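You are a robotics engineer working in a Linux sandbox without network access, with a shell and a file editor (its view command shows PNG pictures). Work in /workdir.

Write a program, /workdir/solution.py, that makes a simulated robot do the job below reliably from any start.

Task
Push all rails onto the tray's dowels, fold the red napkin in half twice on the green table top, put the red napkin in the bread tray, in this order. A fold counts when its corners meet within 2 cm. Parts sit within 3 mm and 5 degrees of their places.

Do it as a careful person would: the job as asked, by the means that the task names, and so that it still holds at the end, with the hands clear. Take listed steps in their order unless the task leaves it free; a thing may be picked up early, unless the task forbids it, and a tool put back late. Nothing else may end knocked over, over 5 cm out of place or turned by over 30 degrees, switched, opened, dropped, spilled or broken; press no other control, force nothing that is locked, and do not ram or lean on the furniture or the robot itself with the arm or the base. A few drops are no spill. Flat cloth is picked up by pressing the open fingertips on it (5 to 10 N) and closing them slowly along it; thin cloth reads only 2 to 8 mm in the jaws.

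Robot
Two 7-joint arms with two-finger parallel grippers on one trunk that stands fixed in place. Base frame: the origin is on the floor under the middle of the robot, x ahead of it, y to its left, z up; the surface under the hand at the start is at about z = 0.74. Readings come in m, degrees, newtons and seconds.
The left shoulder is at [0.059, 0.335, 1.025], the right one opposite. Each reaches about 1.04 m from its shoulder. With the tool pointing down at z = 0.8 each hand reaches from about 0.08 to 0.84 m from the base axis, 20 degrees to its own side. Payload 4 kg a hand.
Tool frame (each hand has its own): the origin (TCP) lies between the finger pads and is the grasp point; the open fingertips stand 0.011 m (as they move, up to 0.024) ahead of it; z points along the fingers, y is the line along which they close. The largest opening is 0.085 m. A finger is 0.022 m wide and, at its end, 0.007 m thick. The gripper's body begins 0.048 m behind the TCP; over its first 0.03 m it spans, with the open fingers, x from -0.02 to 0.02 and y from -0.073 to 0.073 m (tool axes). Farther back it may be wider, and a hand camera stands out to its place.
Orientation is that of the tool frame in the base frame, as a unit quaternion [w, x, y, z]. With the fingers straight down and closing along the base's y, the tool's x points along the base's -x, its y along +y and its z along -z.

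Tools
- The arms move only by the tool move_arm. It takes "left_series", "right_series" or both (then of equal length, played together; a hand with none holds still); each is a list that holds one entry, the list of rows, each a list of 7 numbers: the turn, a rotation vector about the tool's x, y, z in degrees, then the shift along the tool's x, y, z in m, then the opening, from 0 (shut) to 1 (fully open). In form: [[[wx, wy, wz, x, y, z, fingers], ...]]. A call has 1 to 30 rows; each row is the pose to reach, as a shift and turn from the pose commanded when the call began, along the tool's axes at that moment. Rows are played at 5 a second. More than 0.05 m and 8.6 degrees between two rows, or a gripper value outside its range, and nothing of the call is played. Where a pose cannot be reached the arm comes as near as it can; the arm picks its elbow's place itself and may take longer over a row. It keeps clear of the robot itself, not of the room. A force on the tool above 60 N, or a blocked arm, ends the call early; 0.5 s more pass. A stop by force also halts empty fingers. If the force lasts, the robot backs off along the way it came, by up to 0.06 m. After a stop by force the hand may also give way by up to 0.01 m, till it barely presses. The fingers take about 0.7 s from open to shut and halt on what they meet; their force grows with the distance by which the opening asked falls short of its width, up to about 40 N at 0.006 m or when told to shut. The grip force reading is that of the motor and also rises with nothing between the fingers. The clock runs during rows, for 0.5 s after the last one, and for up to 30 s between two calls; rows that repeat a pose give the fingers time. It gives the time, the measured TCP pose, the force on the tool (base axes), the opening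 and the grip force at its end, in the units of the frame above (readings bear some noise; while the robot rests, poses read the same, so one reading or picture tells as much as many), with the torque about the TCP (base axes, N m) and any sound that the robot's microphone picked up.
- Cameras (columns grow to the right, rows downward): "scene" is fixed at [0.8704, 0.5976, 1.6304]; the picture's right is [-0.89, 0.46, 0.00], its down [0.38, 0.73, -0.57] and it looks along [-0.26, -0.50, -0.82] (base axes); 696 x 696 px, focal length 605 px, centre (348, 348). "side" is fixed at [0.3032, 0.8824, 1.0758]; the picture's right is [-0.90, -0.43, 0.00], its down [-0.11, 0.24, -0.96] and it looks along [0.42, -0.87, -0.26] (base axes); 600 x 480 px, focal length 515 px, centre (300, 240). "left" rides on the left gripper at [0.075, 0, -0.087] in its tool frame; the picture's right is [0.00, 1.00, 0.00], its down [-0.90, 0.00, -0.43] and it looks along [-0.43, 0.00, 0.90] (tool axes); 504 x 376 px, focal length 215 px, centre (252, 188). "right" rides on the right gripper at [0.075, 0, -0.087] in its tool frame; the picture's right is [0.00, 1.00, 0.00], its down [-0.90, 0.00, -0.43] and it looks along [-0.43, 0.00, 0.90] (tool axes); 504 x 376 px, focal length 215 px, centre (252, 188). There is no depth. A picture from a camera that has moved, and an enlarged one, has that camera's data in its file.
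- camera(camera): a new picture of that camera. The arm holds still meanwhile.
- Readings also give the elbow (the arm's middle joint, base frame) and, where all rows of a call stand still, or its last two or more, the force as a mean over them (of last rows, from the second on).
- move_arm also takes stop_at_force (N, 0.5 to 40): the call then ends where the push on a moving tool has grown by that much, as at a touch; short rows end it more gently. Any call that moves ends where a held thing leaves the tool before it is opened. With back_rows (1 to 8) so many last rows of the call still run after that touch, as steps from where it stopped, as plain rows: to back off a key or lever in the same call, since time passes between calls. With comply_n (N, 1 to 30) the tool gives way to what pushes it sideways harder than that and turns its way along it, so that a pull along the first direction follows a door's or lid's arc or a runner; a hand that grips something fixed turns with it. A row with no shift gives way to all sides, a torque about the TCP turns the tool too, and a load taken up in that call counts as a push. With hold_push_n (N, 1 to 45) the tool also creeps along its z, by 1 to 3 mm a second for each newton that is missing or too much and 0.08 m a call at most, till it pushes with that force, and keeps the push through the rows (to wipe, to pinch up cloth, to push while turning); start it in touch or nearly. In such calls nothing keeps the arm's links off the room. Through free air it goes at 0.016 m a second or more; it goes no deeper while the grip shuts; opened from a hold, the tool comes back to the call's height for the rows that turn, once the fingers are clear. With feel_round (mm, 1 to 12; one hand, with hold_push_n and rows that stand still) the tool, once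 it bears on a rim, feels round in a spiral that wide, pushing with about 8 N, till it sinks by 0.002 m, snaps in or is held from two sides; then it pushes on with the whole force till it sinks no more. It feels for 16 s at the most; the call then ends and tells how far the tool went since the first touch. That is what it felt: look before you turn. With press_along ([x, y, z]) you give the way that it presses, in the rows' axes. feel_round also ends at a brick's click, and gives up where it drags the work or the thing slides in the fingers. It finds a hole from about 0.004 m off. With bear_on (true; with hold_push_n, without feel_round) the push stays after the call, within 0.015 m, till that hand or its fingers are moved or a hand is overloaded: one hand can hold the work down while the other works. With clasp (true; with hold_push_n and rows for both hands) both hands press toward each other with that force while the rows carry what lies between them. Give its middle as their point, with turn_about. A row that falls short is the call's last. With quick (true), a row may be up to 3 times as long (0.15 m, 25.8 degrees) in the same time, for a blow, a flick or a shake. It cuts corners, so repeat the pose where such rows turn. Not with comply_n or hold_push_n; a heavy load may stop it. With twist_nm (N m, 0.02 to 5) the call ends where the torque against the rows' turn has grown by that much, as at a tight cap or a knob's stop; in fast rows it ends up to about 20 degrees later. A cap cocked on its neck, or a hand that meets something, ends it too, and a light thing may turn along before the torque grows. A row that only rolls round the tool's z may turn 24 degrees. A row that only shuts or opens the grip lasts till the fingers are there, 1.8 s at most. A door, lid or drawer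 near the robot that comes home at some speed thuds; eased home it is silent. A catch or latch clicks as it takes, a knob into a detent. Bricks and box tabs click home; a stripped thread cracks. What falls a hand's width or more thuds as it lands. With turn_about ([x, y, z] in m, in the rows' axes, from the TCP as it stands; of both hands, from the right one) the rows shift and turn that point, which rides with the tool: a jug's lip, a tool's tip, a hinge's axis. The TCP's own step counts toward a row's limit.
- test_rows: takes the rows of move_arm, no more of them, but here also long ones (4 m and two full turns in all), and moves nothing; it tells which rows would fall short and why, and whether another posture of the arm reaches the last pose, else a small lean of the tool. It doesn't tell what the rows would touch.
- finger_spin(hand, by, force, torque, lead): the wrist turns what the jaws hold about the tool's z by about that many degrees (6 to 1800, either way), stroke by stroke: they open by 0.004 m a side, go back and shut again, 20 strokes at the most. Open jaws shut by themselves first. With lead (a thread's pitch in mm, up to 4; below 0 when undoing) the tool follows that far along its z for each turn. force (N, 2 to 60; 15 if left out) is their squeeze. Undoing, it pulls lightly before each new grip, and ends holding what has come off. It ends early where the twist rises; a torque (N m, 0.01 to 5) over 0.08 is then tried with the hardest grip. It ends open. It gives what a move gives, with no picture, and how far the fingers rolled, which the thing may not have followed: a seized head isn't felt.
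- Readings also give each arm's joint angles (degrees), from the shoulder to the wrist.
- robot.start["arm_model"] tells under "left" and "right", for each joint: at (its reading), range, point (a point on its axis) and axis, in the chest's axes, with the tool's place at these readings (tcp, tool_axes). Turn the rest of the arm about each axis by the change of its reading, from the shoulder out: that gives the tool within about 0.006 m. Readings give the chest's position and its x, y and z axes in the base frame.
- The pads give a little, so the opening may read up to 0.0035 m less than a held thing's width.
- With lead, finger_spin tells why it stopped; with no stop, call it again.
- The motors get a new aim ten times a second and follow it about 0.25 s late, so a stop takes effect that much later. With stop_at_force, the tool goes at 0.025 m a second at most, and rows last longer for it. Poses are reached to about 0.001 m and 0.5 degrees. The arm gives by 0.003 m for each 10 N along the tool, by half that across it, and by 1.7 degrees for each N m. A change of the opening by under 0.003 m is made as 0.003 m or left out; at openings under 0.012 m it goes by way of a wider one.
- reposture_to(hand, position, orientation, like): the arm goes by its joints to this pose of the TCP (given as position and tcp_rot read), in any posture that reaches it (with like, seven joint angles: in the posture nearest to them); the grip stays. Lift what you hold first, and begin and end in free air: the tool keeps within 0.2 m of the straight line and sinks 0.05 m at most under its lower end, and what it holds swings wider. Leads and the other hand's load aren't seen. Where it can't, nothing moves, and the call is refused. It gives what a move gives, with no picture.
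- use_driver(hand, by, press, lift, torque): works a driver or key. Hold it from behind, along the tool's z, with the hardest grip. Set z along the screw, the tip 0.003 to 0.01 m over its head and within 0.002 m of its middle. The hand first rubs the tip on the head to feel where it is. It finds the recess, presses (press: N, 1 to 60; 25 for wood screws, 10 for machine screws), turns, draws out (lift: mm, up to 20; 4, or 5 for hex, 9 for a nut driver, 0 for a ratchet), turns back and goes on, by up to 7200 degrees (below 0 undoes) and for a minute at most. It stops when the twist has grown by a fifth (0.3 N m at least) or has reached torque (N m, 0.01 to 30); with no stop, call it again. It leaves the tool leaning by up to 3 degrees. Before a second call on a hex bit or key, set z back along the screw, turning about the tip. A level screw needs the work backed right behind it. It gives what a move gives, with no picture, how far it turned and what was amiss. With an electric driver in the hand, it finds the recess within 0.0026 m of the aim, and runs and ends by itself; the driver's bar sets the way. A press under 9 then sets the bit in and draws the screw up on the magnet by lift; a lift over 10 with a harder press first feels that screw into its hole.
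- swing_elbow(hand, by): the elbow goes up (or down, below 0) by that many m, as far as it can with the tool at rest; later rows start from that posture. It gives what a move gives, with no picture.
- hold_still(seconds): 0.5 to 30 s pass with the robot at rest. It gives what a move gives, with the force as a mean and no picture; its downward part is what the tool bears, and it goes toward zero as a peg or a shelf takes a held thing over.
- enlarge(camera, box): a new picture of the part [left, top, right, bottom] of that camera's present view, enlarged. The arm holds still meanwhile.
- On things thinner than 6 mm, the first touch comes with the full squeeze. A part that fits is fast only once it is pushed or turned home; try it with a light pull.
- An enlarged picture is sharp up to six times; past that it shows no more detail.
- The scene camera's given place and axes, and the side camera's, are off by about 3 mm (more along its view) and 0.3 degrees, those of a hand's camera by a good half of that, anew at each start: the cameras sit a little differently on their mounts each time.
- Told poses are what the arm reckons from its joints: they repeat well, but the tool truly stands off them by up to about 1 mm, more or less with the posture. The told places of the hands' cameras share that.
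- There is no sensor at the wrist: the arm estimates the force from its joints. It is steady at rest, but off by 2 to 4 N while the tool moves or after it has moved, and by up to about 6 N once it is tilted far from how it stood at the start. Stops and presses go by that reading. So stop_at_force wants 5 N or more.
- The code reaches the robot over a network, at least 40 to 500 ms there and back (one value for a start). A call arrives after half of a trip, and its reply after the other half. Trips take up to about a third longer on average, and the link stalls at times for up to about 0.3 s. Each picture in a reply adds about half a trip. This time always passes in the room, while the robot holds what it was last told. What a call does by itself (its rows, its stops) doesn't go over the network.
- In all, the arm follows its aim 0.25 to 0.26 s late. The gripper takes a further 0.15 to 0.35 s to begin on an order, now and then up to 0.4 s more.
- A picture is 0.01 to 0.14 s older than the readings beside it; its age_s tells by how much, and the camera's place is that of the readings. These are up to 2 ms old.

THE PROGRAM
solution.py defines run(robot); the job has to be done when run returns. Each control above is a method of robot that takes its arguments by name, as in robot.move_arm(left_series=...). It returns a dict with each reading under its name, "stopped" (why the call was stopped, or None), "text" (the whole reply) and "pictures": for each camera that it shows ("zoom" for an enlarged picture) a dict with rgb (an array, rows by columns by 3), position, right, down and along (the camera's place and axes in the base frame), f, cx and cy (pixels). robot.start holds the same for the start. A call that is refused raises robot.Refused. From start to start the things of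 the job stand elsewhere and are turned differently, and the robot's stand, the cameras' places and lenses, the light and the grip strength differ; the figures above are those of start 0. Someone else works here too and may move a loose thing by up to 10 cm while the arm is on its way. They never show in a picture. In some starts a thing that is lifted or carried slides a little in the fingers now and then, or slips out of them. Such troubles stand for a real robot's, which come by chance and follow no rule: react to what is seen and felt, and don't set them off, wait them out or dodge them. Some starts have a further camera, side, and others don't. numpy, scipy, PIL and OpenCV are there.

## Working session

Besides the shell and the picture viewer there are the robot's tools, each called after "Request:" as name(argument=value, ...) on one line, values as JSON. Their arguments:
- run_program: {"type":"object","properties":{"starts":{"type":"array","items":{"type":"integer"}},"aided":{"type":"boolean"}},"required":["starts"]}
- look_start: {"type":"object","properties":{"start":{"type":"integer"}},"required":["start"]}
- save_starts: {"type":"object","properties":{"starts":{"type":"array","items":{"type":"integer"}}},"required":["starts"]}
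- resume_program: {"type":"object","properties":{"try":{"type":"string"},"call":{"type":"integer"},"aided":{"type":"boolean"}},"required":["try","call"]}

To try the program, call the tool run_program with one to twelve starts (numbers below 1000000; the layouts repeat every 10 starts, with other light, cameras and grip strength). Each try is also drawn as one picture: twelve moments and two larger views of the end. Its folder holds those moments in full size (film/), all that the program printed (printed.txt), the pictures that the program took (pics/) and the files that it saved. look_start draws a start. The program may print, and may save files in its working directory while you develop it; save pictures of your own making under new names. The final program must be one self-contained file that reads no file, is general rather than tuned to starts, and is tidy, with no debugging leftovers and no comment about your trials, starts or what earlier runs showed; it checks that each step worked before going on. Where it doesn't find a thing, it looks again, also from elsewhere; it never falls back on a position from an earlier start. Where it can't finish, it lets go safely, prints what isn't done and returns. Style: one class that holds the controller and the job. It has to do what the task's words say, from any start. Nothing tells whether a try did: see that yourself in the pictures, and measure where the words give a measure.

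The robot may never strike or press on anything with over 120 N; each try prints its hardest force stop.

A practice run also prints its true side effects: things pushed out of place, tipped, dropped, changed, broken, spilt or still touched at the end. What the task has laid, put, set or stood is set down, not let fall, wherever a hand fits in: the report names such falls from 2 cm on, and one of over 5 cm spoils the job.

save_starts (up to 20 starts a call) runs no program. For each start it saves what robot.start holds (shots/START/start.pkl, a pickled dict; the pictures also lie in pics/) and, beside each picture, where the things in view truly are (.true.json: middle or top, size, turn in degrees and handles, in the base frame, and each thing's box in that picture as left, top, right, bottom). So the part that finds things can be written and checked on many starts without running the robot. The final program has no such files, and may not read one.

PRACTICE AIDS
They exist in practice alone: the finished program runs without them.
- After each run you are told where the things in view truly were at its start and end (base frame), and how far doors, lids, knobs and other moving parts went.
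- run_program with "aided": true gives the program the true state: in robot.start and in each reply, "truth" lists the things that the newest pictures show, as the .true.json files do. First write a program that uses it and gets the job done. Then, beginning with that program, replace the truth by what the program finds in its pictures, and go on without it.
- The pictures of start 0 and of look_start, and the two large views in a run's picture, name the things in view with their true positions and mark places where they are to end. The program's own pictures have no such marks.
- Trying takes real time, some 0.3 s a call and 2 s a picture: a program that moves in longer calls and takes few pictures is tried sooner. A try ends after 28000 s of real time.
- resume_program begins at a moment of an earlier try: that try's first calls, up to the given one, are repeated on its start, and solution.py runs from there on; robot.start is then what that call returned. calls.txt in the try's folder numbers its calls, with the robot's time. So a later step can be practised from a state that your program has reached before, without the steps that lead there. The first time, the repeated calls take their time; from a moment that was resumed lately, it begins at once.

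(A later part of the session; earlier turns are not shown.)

View /workdir/runs/016_start4/film.png

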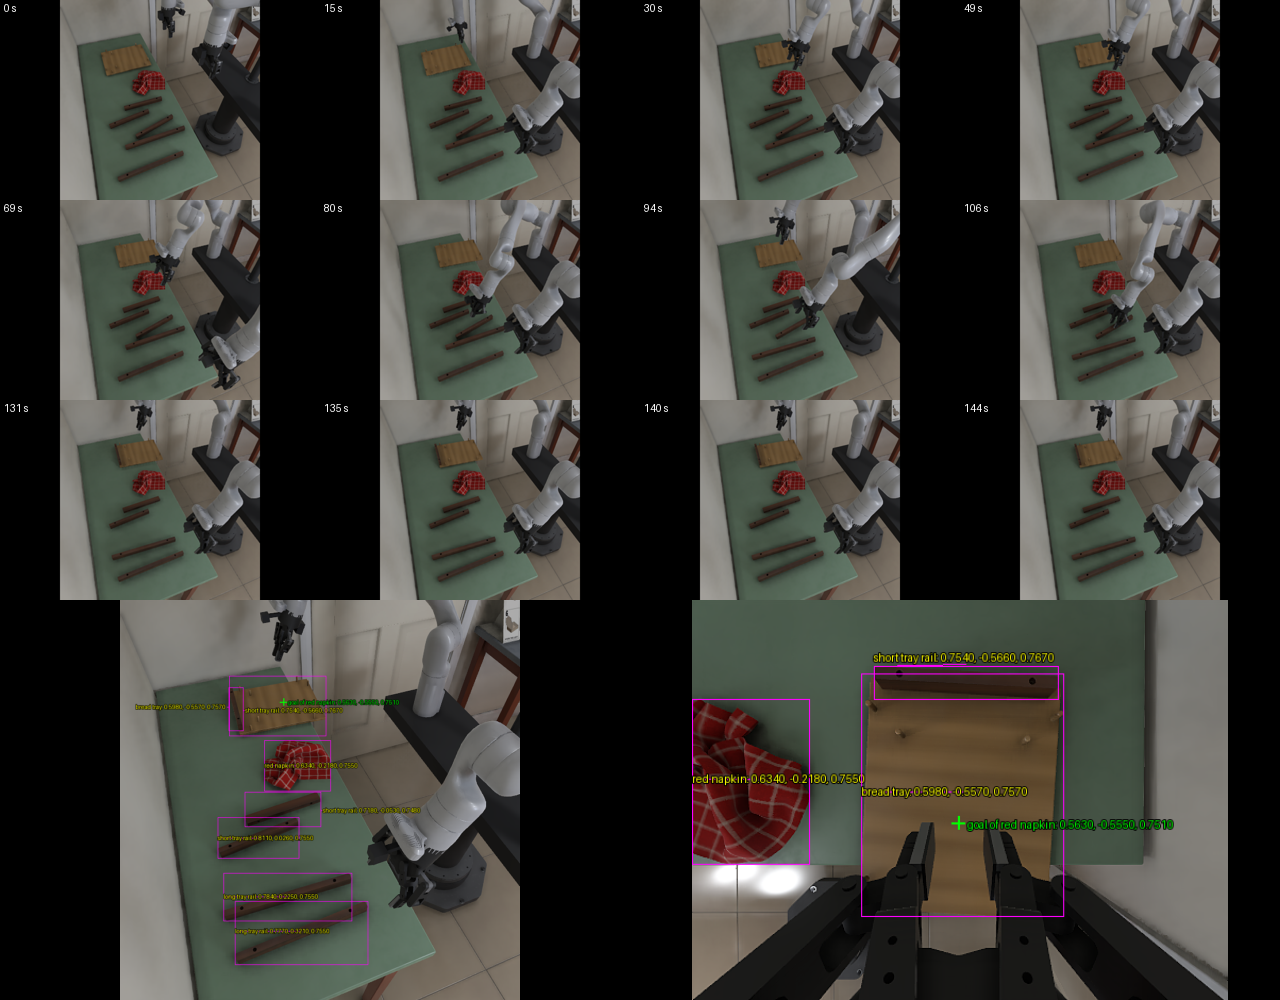

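```bash
cd /workdir && wc -l src/*.py dev/*.py tools/* && cat src/a_head.py
```

```text
  161 src/a_head.py
  113 src/b_motion.py
  219 src/c_vision.py
  475 src/d_rails.py
   53 src/probe_base.py
    7 src/z_run.py
   14 dev/p1.py
   11 dev/p2.py
   10 dev/p3.py
   75 dev/trace.py
    2 tools/build.sh
   23 tools/off1.py
    9 tools/pics.py
   15 tools/show.py
   29 tools/viz.py
 1216 total
"""Build the bread tray, fold the napkin twice and lay it in the tray."""
from collections import namedtuple

import cv2
import numpy as np
from scipy.spatial.transform import Rotation

Pose = namedtuple("Pose", "p R")
Way = namedtuple("Way", "p R opening", defaults=(None, None, None))
Rail = namedtuple("Rail", "kind pose standing")
Box = namedtuple("Box", "size inside outside middle", defaults=(np.zeros(3),))

HANDS = ("left", "right")
SIDE = {"left": 1.0, "right": -1.0}
UP = np.array([0.0, 0.0, 1.0])

# The robot (m).
SHOULDER = {hand: np.array([0.059, 0.335 * SIDE[hand], 1.025]) for hand in HANDS}
WRIST = 0.31            # from the TCP back to the wrist
REACH = 0.712           # from the shoulder to the wrist, the elbow still bent
JAW = 0.085
TIP = 0.0245            # from the TCP to the shut fingertips
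PAD = np.array([0.022, 0.007, 0.03])
PAD_END = 0.0085        # from the TCP to the rounded corners of the open fingertips

# The parts (m). The tray's x runs along it, toward the end with the divider.
RAIL_SIZE = {"short": np.array([0.234, 0.016, 0.03]), "long": np.array([0.328, 0.016, 0.03])}
RAIL_HOLE = {"short": 0.085, "long": 0.12}
TRAY_SIZE = np.array([0.33, 0.27, 0.01])
TRAY_TOP = 0.012
DOWEL = 0.024
SLOTS = {
    "far": ("short", 0.156, 0.0),
    "divider": ("short", 0.085, 0.0),
    "near": ("short", -0.156, 0.0),
    "right": ("long", 0.0, -0.126),
    "left": ("long", 0.0, 0.126),
}
RAIL_LEAN = 30.0        # degrees; the hand's camera then looks about straight down

# The map of the table: rows along x, columns along y.
MAP_ORIGIN = np.array([0.3, -1.0])
MAP_SHAPE = (440, 1000)
CELL = 0.002


class Setback(Exception):
    """A step did not work; it may be tried again."""


def unit(v):
    return np.asarray(v, float) / max(np.linalg.norm(v), 1e-9)


def wrap(angle, period=360.0):
    return (angle + period / 2) % period - period / 2


def level(heading):
    """The level unit vector with this heading."""
    return np.array([np.cos(np.radians(heading)), np.sin(np.radians(heading)), 0.0])


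def heading_of(v):
    return float(np.degrees(np.arctan2(v[1], v[0])))


def turn(axis, degrees):
    return Rotation.from_rotvec(np.asarray(axis, float) * degrees, degrees=True).as_matrix()


def rotvec(R):
    return Rotation.from_matrix(R).as_rotvec(degrees=True)


def tool(heading, lean=0.0, toward=None):
    """A tool that points down, its camera on the side of `heading`, its tip leaning `toward`."""
    toward = heading if toward is None else toward
    return turn(level(toward - 90), lean) @ turn(UP, heading) @ np.diag([1.0, -1.0, -1.0])


def swing_and_heading(R):
    """A tool's orientation as its tilt from straight down (rotation vector) and its heading."""
    axis = np.cross(-UP, R[:, 2])
    swing = unit(axis) * np.degrees(np.arctan2(np.linalg.norm(axis), -R[2, 2]))
    return swing, heading_of(turn(swing, -1) @ R[:, 0])


def compose(a, b):
    return Pose(a.p + a.R @ b.p, a.R @ b.R)


def inverse(a):
    return Pose(-a.R.T @ a.p, a.R.T)


def project(view, points):
    """Pixel places (the first pixel's middle is at 0, 0) of points in the base frame."""
    d = np.asarray(points, float) - view["position"]
    depth = np.maximum(d @ view["along"], 1e-3)
    return np.stack([view["cx"] - 0.5 + view["f"] * (d @ view["right"]) / depth,
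                     view["cy"] - 0.5 + view["f"] * (d @ view["down"]) / depth], -1)


def sample(image, uv):
    """An image's values at a 2-D array of pixel places; zero outside it."""
    uv = np.clip(uv, -1e4, 1e4).astype(np.float32)
    return cv2.remap(np.asarray(image, np.float32), uv[..., 0], uv[..., 1], cv2.INTER_LINEAR)


def disc(radius):
    return cv2.getStructuringElement(cv2.MORPH_ELLIPSE, (2 * int(radius) + 1,) * 2)


def morph(mask, operation, radius):
    return cv2.morphologyEx(mask.astype(np.uint8), operation, disc(radius)) > 0


def largest(mask):
    """The largest connected part of a mask."""
    count, labels, stats, _ = cv2.connectedComponentsWithStats(mask.astype(np.uint8))
    return labels == 1 + np.argmax(stats[1:, cv2.CC_STAT_AREA]) if count > 1 else mask > 0


def cells(points):
    """Map places (column, row) of points in the base frame."""
    return ((np.asarray(points)[..., :2] - MAP_ORIGIN) / CELL)[..., ::-1]


def box_points(pose, length, width):
    """The four corners of a level rectangle."""
    signs = np.array([[1, 1, 0], [1, -1, 0], [-1, -1, 0], [-1, 1, 0]])
    return pose.p + (signs * [length / 2, width / 2, 0]) @ pose.R.T


def footprint(pose, length, width):
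    mask = np.zeros(MAP_SHAPE, np.uint8)
    cv2.fillConvexPoly(mask, np.round(cells(box_points(pose, length, width))).astype(np.int32), 1)
    return mask > 0


class Job:
    """The controller and the job."""

    def __init__(self, robot):
        self.robot = robot
        self.now = robot.start
        self.aim = {hand: self.pose(hand) for hand in HANDS}
        self.opening = {hand: min(1.0, self.gap(hand) / JAW) for hand in HANDS}
        self.table_z = 0.74
        self.table = np.zeros(MAP_SHAPE, bool)
        self.table_colour = {}
        self.mount = {}
        self.calibrated = set()
        self.tray = None
        self.tray_home = None
        self.seated = []
        self.carried = None
        rows, columns = np.indices(MAP_SHAPE)
        self.grid = np.stack([MAP_ORIGIN[0] + rows * CELL, MAP_ORIGIN[1] + columns * CELL,
                              np.zeros(MAP_SHAPE)], -1)
```

```bash
cd /workdir && cat src/b_motion.py src/c_vision.py
```

```text
    # ------------------------------------------------------------------ motion

    def pose(self, hand):
        w, x, y, z = self.now[hand + "_tcp_rot"]
        return Pose(np.array(self.now[hand + "_position"], float),
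                    Rotation.from_quat([x, y, z, w]).as_matrix())

    def gap(self, hand):
        return self.now[hand + "_finger_gap"]

    @staticmethod
    def spare_reach(hand, p, R):
        """How much farther from the shoulder the wrist could be at this pose."""
        return REACH - np.linalg.norm(p - WRIST * R[:, 2] - SHOULDER[hand], axis=-1)

    def plan(self, paths, step, rows):
        """Poses and openings, row by row, along each hand's ways. The wrist never winds up."""
        state, plans = {}, {hand: [] for hand in paths}
        for hand in paths:
            swing, heading = swing_and_heading(self.aim[hand].R)
            wrist = -SIDE[hand] * self.now[hand + "_joint angles"][6]
            state[hand] = np.r_[self.aim[hand].p, swing, wrist + wrap(heading - wrist),
                                self.opening[hand]]
        for leg in range(max(len(ways) for ways in paths.values())):
            goals, count = {}, rows
            for hand, ways in paths.items():
                way = ways[leg] if leg < len(ways) else Way()
                goal = goals[hand] = state[hand].copy()
                if way.p is not None:
                    goal[:3] = way.p
                if way.R is not None:
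                    goal[3:6], goal[6] = swing_and_heading(way.R)
                if way.opening is not None:
                    goal[7] = way.opening
                change = goal - state[hand]
                angle = np.linalg.norm(change[3:6]) + abs(change[6])
                count = max(count, int(np.ceil(np.linalg.norm(change[:3]) / step - 1e-6)),
                            int(np.ceil(angle / 8.4 - 1e-6)))
            for hand in paths:
                for s in np.linspace(state[hand], goals[hand], count + 1)[1:]:
                    plans[hand].append((Pose(s[:3], turn(s[3:6], 1) @ tool(s[6])), s[7]))
            state = goals
        return plans

    def play(self, paths, step=0.045, rows=1, settle=0, **options):
        """Move hands through their ways together. True if `stop_at_force` met something."""
        plans = {hand: plan + plan[-1:] * settle
                 for hand, plan in self.plan(paths, step, rows).items()}
        while any(plans.values()):
            series = {hand: [[*map(float, rotvec(self.aim[hand].R.T @ pose.R)),
                              *map(float, self.aim[hand].R.T @ (pose.p - self.aim[hand].p)),
                              float(np.clip(opening, 0, 1))] for pose, opening in plan[:30]]
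                      for hand, plan in plans.items()}
            count = min(next((i for i, row in enumerate(part) if np.linalg.norm(row[:3]) > 170),
                             len(part)) for part in series.values())
            try:
                self.now = self.robot.move_arm(
                    **{hand + "_series": [part[:count]] for hand, part in series.items()}, **options)
            except self.robot.Refused as refusal:
                raise Setback(str(refusal)) from None
            stopped, short = self.now["stopped"], "out of reach" in self.now["text"]
            for hand, plan in plans.items():
                self.aim[hand], self.opening[hand] = plan[count - 1]
                if stopped or short or "hold_push_n" in options:
                    self.aim[hand] = self.pose(hand)
                del plan[:count]
            if stopped and "stop_at_force" in options and "as much as was asked" in stopped:
                return True
            if stopped and ("feel_round" not in options or "left the tool" in stopped):
                raise Setback(stopped)
            if short:
                break
        return False

    def move(self, hand, p=None, R=None, opening=None, **options):
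        return self.play({hand: [Way(p, R, opening)]}, **options)

    def shift(self, hand, by, **options):
        return self.move(hand, self.aim[hand].p + by, **options)

    def travel(self, paths, **options):
        """Move through free air and make sure that the hands arrive."""
        for _ in range(3):
            self.play(paths, **options)
            short = {}
            for hand, ways in paths.items():
                goal = Pose(*(next((way[i] for way in ways[::-1] if way[i] is not None),
                                   self.aim[hand][i]) for i in (0, 1)))
                there = self.pose(hand)
                if (np.linalg.norm(there.p - goal.p) > 0.004
                        or np.linalg.norm(rotvec(there.R.T @ goal.R)) > 1.5):
                    self.aim[hand] = there
                    short[hand] = [Way(*goal)]
            if not short:
                return
            paths = short
        raise Setback("the %s hand does not get to its place" % " and ".join(paths))

    def trim(self, hand, goal, tolerance=0.0004):
        """Bring the measured pose onto the goal, in free air."""
        for _ in range(3):
            there, aim = self.pose(hand), self.aim[hand]
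            if (np.linalg.norm((goal.p - there.p) * [1, 1, 0.4]) < tolerance
                    and np.linalg.norm(rotvec(there.R.T @ goal.R)) < 0.25):
                return
            self.move(hand, aim.p + goal.p - there.p, goal.R @ there.R.T @ aim.R,
                      step=0.02, settle=1)

    def rise(self, hand, height):
        """The way straight up to a height above the table, if the hand is lower."""
        p = self.aim[hand].p
        return Way(np.r_[p[:2], max(p[2], self.table_z + height)])

    # ------------------------------------------------------------------ vision

    def look(self, camera, box=None):
        """A new picture, or an enlarged part of one, with its materials told apart."""
        if box is None:
            picture = self.robot.camera(camera=camera)["pictures"][camera]
        else:
            picture = self.robot.enlarge(camera=camera, box=box)["pictures"]["zoom"]
        view = self.classify(camera, picture)
        if camera in HANDS:
            axes = ("right", "down", "along")
            told = Pose(view["position"], np.stack([view[axis] for axis in axes], 1))
            there = self.pose(camera)
            eye = compose(there, self.mount.setdefault(camera, compose(inverse(there), told)))
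            view.update(zip(axes, eye.R.T), position=eye.p)
        return view

    def calibrate(self, hand):
        """Correct the place of a hand's camera by where it sees the wide open fingertips."""
        view, there = self.look(hand, [118, 150, 386, 350]), self.pose(hand)
        pads = [Box(PAD, "dull", "coloured", np.array([0, side * (self.gap(hand) + PAD[1]) / 2,
                                                       PAD_END - PAD[2] / 2])) for side in (-1, 1)]
        seen, support = self.fit_body([view], there, pads, [0.01, 0.01, 0.01, 0, 0, 0], 0.008)
        if support.sum() > 1.2:
            self.mount[hand].p[:] -= there.R.T @ (seen.p - there.p)
            self.calibrated.add(hand)

    def classify(self, camera, picture):
        """Masks of table, rails, tray and napkin, by their colours relative to the table's."""
        view = dict(picture, camera=camera, rgb=np.asarray(picture["rgb"], np.float32))
        for key in ("position", "right", "down", "along"):
            view[key] = np.asarray(picture[key], float)
        logs = np.log(cv2.GaussianBlur(view["rgb"], (0, 0), 1.0) + 4)
        colour = np.dstack([logs[..., 0] - logs[..., 1], logs[..., 1] - logs[..., 2], logs.mean(2)])
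        greenish = (colour[..., 0] < -0.02) & (colour[..., 1] - colour[..., 0] > 0.22)
        greenish = morph(greenish & (colour[..., 2] > np.log(25)), cv2.MORPH_OPEN, 3)
        if greenish.mean() > 0.04:
            self.table_colour[camera] = np.median(colour[greenish], axis=0)
        red, yellow, light = np.moveaxis(
            colour - self.table_colour.get(camera, np.array([-0.17, 0.19, 4.3])), 2, 0)
        view["light"] = light
        view["green"] = (red < 0.12) & (yellow - red > -0.17) & (light > -1.3)
        view["red"] = morph(red - 1.2 * yellow > 0.78, cv2.MORPH_OPEN, 1)
        scale = view["f"] / max(view["position"][2] - self.table_z, 0.1)
        view["napkin"] = morph(view["red"], cv2.MORPH_CLOSE, np.clip(0.005 * scale, 2, 14))
        wood = (red > 0.25) & ~view["napkin"]
        view["tray"] = wood & (yellow > 0.16)
        view["rail"] = wood & (yellow <= 0.16) & (yellow > -0.15) & (light < 0.2)
        view["backdrop"] = view["green"] | view["tray"]
        view["coloured"] = view["backdrop"] | view["napkin"]
        view["dull"] = ~view["coloured"]
        return view

    def mapped(self, views, name, height):
        """For each cell of the map, how many views show that material at that height."""
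        points = self.grid + (self.table_z + height) * UP
        return sum((sample(view[name], project(view, points)) > 0.5).astype(np.int32)
                   for view in views)

    def map_table(self, views):
        """Widen the known table top by what these views show of it."""
        green = morph(self.mapped(views, "green", 0.0) > 0, cv2.MORPH_OPEN, 8)
        known = largest(morph(green | self.table, cv2.MORPH_CLOSE, 15)) & (green | self.table)
        if known.any():
            hull = cv2.convexHull(cv2.findNonZero(known.astype(np.uint8)))
            self.table = cv2.fillConvexPoly(np.zeros(MAP_SHAPE, np.uint8), hull, 1) > 0

    def inside_table(self, points):
        """How far points lie inside the table's edge."""
        depth = cv2.distanceTransform(self.table.astype(np.uint8), cv2.DIST_L2, 5) * CELL
        return sample(depth, cells(points).reshape(1, -1, 2)).reshape(np.shape(points)[:-1])

    def find_rectangles(self, evidence, sizes, least, limit):
        """Rectangles (name, pose) that cover the positive cells of a map and end where they do."""
        found = []
        rows, columns = np.nonzero(evidence > 0)
        if len(rows) < 50:
            return found
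        centre = np.array([columns.max() + columns.min(), rows.max() + rows.min()]) / 2
        half = int(np.hypot(np.ptp(rows), np.ptp(columns)) / 2) + 20
        offsets = np.arange(-half, half + 1)
        candidates = []
        for heading in np.arange(-90.0, 90.0, 2.0):
            along, across = level(heading)[1::-1], level(heading + 90)[1::-1]
            matrix = np.c_[along, across, centre - half * (along + across)]
            turned = cv2.warpAffine(evidence.astype(np.float32), matrix, (len(offsets),) * 2,
                                    flags=cv2.INTER_LINEAR | cv2.WARP_INVERSE_MAP)
            for name, (length, width) in sizes.items():
                n, m = int(length / CELL) // 2, max(int(width / CELL) // 2 - 1, 1)
                ends, sides = cv2.blur(turned, (9, 2 * m + 1)), cv2.blur(turned, (2 * n - 1, 3))
                score = (cv2.blur(turned, (2 * n - 1, 2 * m + 1))
                         - 0.25 * np.maximum(np.roll(ends, n + 6, 1), np.roll(ends, -n - 6, 1))
                         - 0.05 * (np.roll(sides, m + 4, 0) + np.roll(sides, -m - 4, 0)))
                peaks = (score > least) & (score >= cv2.dilate(score, np.ones((9, 31))))
                for row, column in zip(*np.nonzero(peaks)):
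                    place = MAP_ORIGIN + CELL * (matrix @ [column, row, 1])[::-1]
                    candidates.append((score[row, column], name,
                                       Pose(np.r_[place, self.table_z], turn(UP, heading))))
        taken = np.zeros(MAP_SHAPE, bool)
        for _, name, pose in sorted(candidates, key=lambda c: -c[0])[:400]:
            area = footprint(pose, *sizes[name])
            if len(found) < limit and taken[area].mean() < 0.25:
                found.append((name, pose))
                taken |= footprint(pose, sizes[name][0], sizes[name][1] + 0.008)
        return found

    @staticmethod
    def outline(view, pose, box):
        """Points (body frame) on a box's outline in a view, their edges' directions and sides."""
        eye, half = pose.R.T @ (view["position"] - pose.p) - box.middle, box.size / 2
        points, directions, sides = [], [], []
        for axis, a, b in ((0, 1, 2), (1, 0, 2), (2, 0, 1)):
            places = np.linspace(-1, 1, max(int(box.size[axis] / 0.004), 7))
            for i, j in ((-1, -1), (-1, 1), (1, -1), (1, 1)):
                if (i * eye[a] > half[a]) != (j * eye[b] > half[b]):
                    edge = np.zeros((len(places), 3))
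                    edge[:, axis] = places * max(half[axis] - 0.003, half[axis] / 2)
                    edge[:, a], edge[:, b] = i * half[a], j * half[b]
                    points.append(edge + box.middle)
                    directions.append(np.tile(np.eye(3)[axis], (len(places), 1)))
                    sides.append(np.full(len(places), min(2 * axis + (i > 0), 4)))
        return np.vstack(points), np.vstack(directions), np.concatenate(sides)

    def edge_offsets(self, view, pose, box, radius):
        """Where a view shows a box's outline: points, pixel normals, offsets, edge numbers."""
        points, directions, numbers = self.outline(view, pose, box)
        world = pose.p + points @ pose.R.T
        uv = project(view, world)
        tangent = project(view, world + 0.001 * directions @ pose.R.T) - uv
        tangent /= np.maximum(np.linalg.norm(tangent, axis=1, keepdims=True), 1e-9)
        normal = tangent[:, ::-1] * [1, -1]
        middle = project(view, pose.p + pose.R @ box.middle)
        normal *= np.sign(np.sum(normal * (uv - middle), 1, keepdims=True))
        scale = view["f"] / max(np.median((world - view["position"]) @ view["along"]), 0.05)
        reach = int(max(radius * scale, 2) * 2) + 9
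        steps = np.arange(-reach, reach + 1) / 2
        lines = uv[:, None] + normal[:, None] * steps[:, None]

        def profile(image):
            return sum(sample(image, lines + tangent[:, None] * k) for k in (-1, 0, 1)) / 3

        index = np.arange(9, len(steps) - 9)
        inner, outer = (cv2.blur(profile(view[name]), (5, 1)) for name in (box.inside, box.outside))
        score = inner[:, index - 5] + outer[:, index + 5]
        score += 0.2 * (inner[:, index - 2] + outer[:, index + 2])
        best = np.argmax(score - 0.1 * np.abs(steps[index]) / steps[-1], axis=1)
        each = np.arange(len(uv))
        rgb = profile(view["rgb"])[each[:, None], index[best][:, None] + np.arange(-8, 9)]
        first, last = rgb[:, 1:4].mean(1), rgb[:, -4:-1].mean(1)
        contrast = np.maximum(np.sum((first - last) ** 2, 1), 1.0)
        share = np.einsum("nkc,nc->nk", rgb[:, 3:-3] - last[:, None], first - last)
        share = np.clip(share / contrast[:, None], 0, 1)
        offsets = steps[index[best]] - 2.75 + 0.5 * share.sum(1)
        good = score[each, best] > 1.75
        return points[good], normal[good], offsets[good], numbers[good]

    def fit_body(self, views, pose, boxes, freedom, radius, marks=()):
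        """Fit a body of boxes to its outline. `freedom`: how far it may shift (m) and turn (degrees).

        `marks` are (view, point in the body's frame, pixel place). Gives the pose and, for the
        sides -y, +y, -x and +x, how much edge the best view confirms, in the first box's edges.
        """
        freedom = np.asarray(freedom, float) + 1e-7
        moved, support = np.zeros(6), np.zeros(4)
        nudges = np.eye(6) * np.r_[[1e-4] * 3, [1e-2] * 3]

        def stepped(change):
            return compose(pose, Pose(change[:3], turn(change[3:], 1)))

        for search in (radius, radius / 2, min(radius / 3, 0.003), 0.0015):
            parts = [(view, *map(np.concatenate, zip(*(self.edge_offsets(view, pose, box, search)
                                                       for box in boxes)))) for view in views]
            for view, point, uv in marks:
                miss = uv - project(view, pose.p + pose.R @ point)
                parts.append((view, np.tile(point, (16, 1)), np.tile(np.eye(2), (8, 1)),
                              np.tile(miss, 8), np.full(16, 4)))
            slopes, offsets = [], np.concatenate([part[3] for part in parts])
            if len(offsets) < 8:
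                return pose, np.zeros(4)
            for view, points, normals, _, _ in parts:
                before = project(view, pose.p + points @ pose.R.T)
                slopes.append(np.stack([
                    np.sum((project(view, q.p + points @ q.R.T) - before) * normals, 1)
                    for q in map(stepped, nudges)], 1) / nudges.sum(0))
            slopes, change = np.vstack(slopes), np.zeros(6)
            for spread in (20.0, 5.0, 2.0, 1.0, 0.6, 0.6):
                weights = 1 / (1 + ((offsets - slopes @ change) / spread) ** 2) ** 2
                weighted = slopes.T * weights
                change = np.linalg.solve(weighted @ slopes + np.diag(freedom ** -2),
                                         weighted @ offsets - moved / freedom ** 2)
            fits = np.abs(offsets - slopes @ change) < 1.2
            pose, moved, support = stepped(change), moved + change, np.zeros(4)
            totals = np.maximum(boxes[0].size[[0, 0, 1, 1]] // 0.004, 7)
            for part, kept in zip(parts, np.split(fits, np.cumsum([len(p[3]) for p in parts]))):
                support = np.maximum(support, np.bincount(part[4][kept], minlength=5)[:4] / totals)
        return pose, support

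    def find_hole(self, view, pose, place, search):
        """The pixel place of a rail's hole near `place` along its top, or None."""
        pitch = 0.00025
        along, across = np.meshgrid(place + np.arange(-search - 0.008, search + 0.008, pitch),
                                    np.arange(-0.0065, 0.0066, pitch), indexing="ij")
        points = pose.p + np.stack([along, across, np.full_like(along, 0.015)], -1) @ pose.R.T
        uv = project(view, points)
        seen = sample(np.ones(view["light"].shape), uv) > 0.99
        if seen.mean() < 0.3:
            return None
        grey = sample(view["rgb"][..., 0], uv)
        usual = np.percentile(grey[seen], 60)
        dark = np.clip((0.85 - grey / usual) / 0.3, 0, 1) * seen
        score = (cv2.filter2D(dark, -1, disc(15) / disc(15).sum())
                 - cv2.blur(dark, (41, 81)))[:, dark.shape[1] // 2]
        score[:28] = score[-28:] = 0
        row = int(np.argmax(score))
        weights = dark * (np.hypot(along - along[row, 0], across) < 0.0062)
        if score[row] < 0.35 or not seen[row - 22:row + 23].all():
            return None
        return project(view, np.tensordot(weights, points, 2) / weights.sum())
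```

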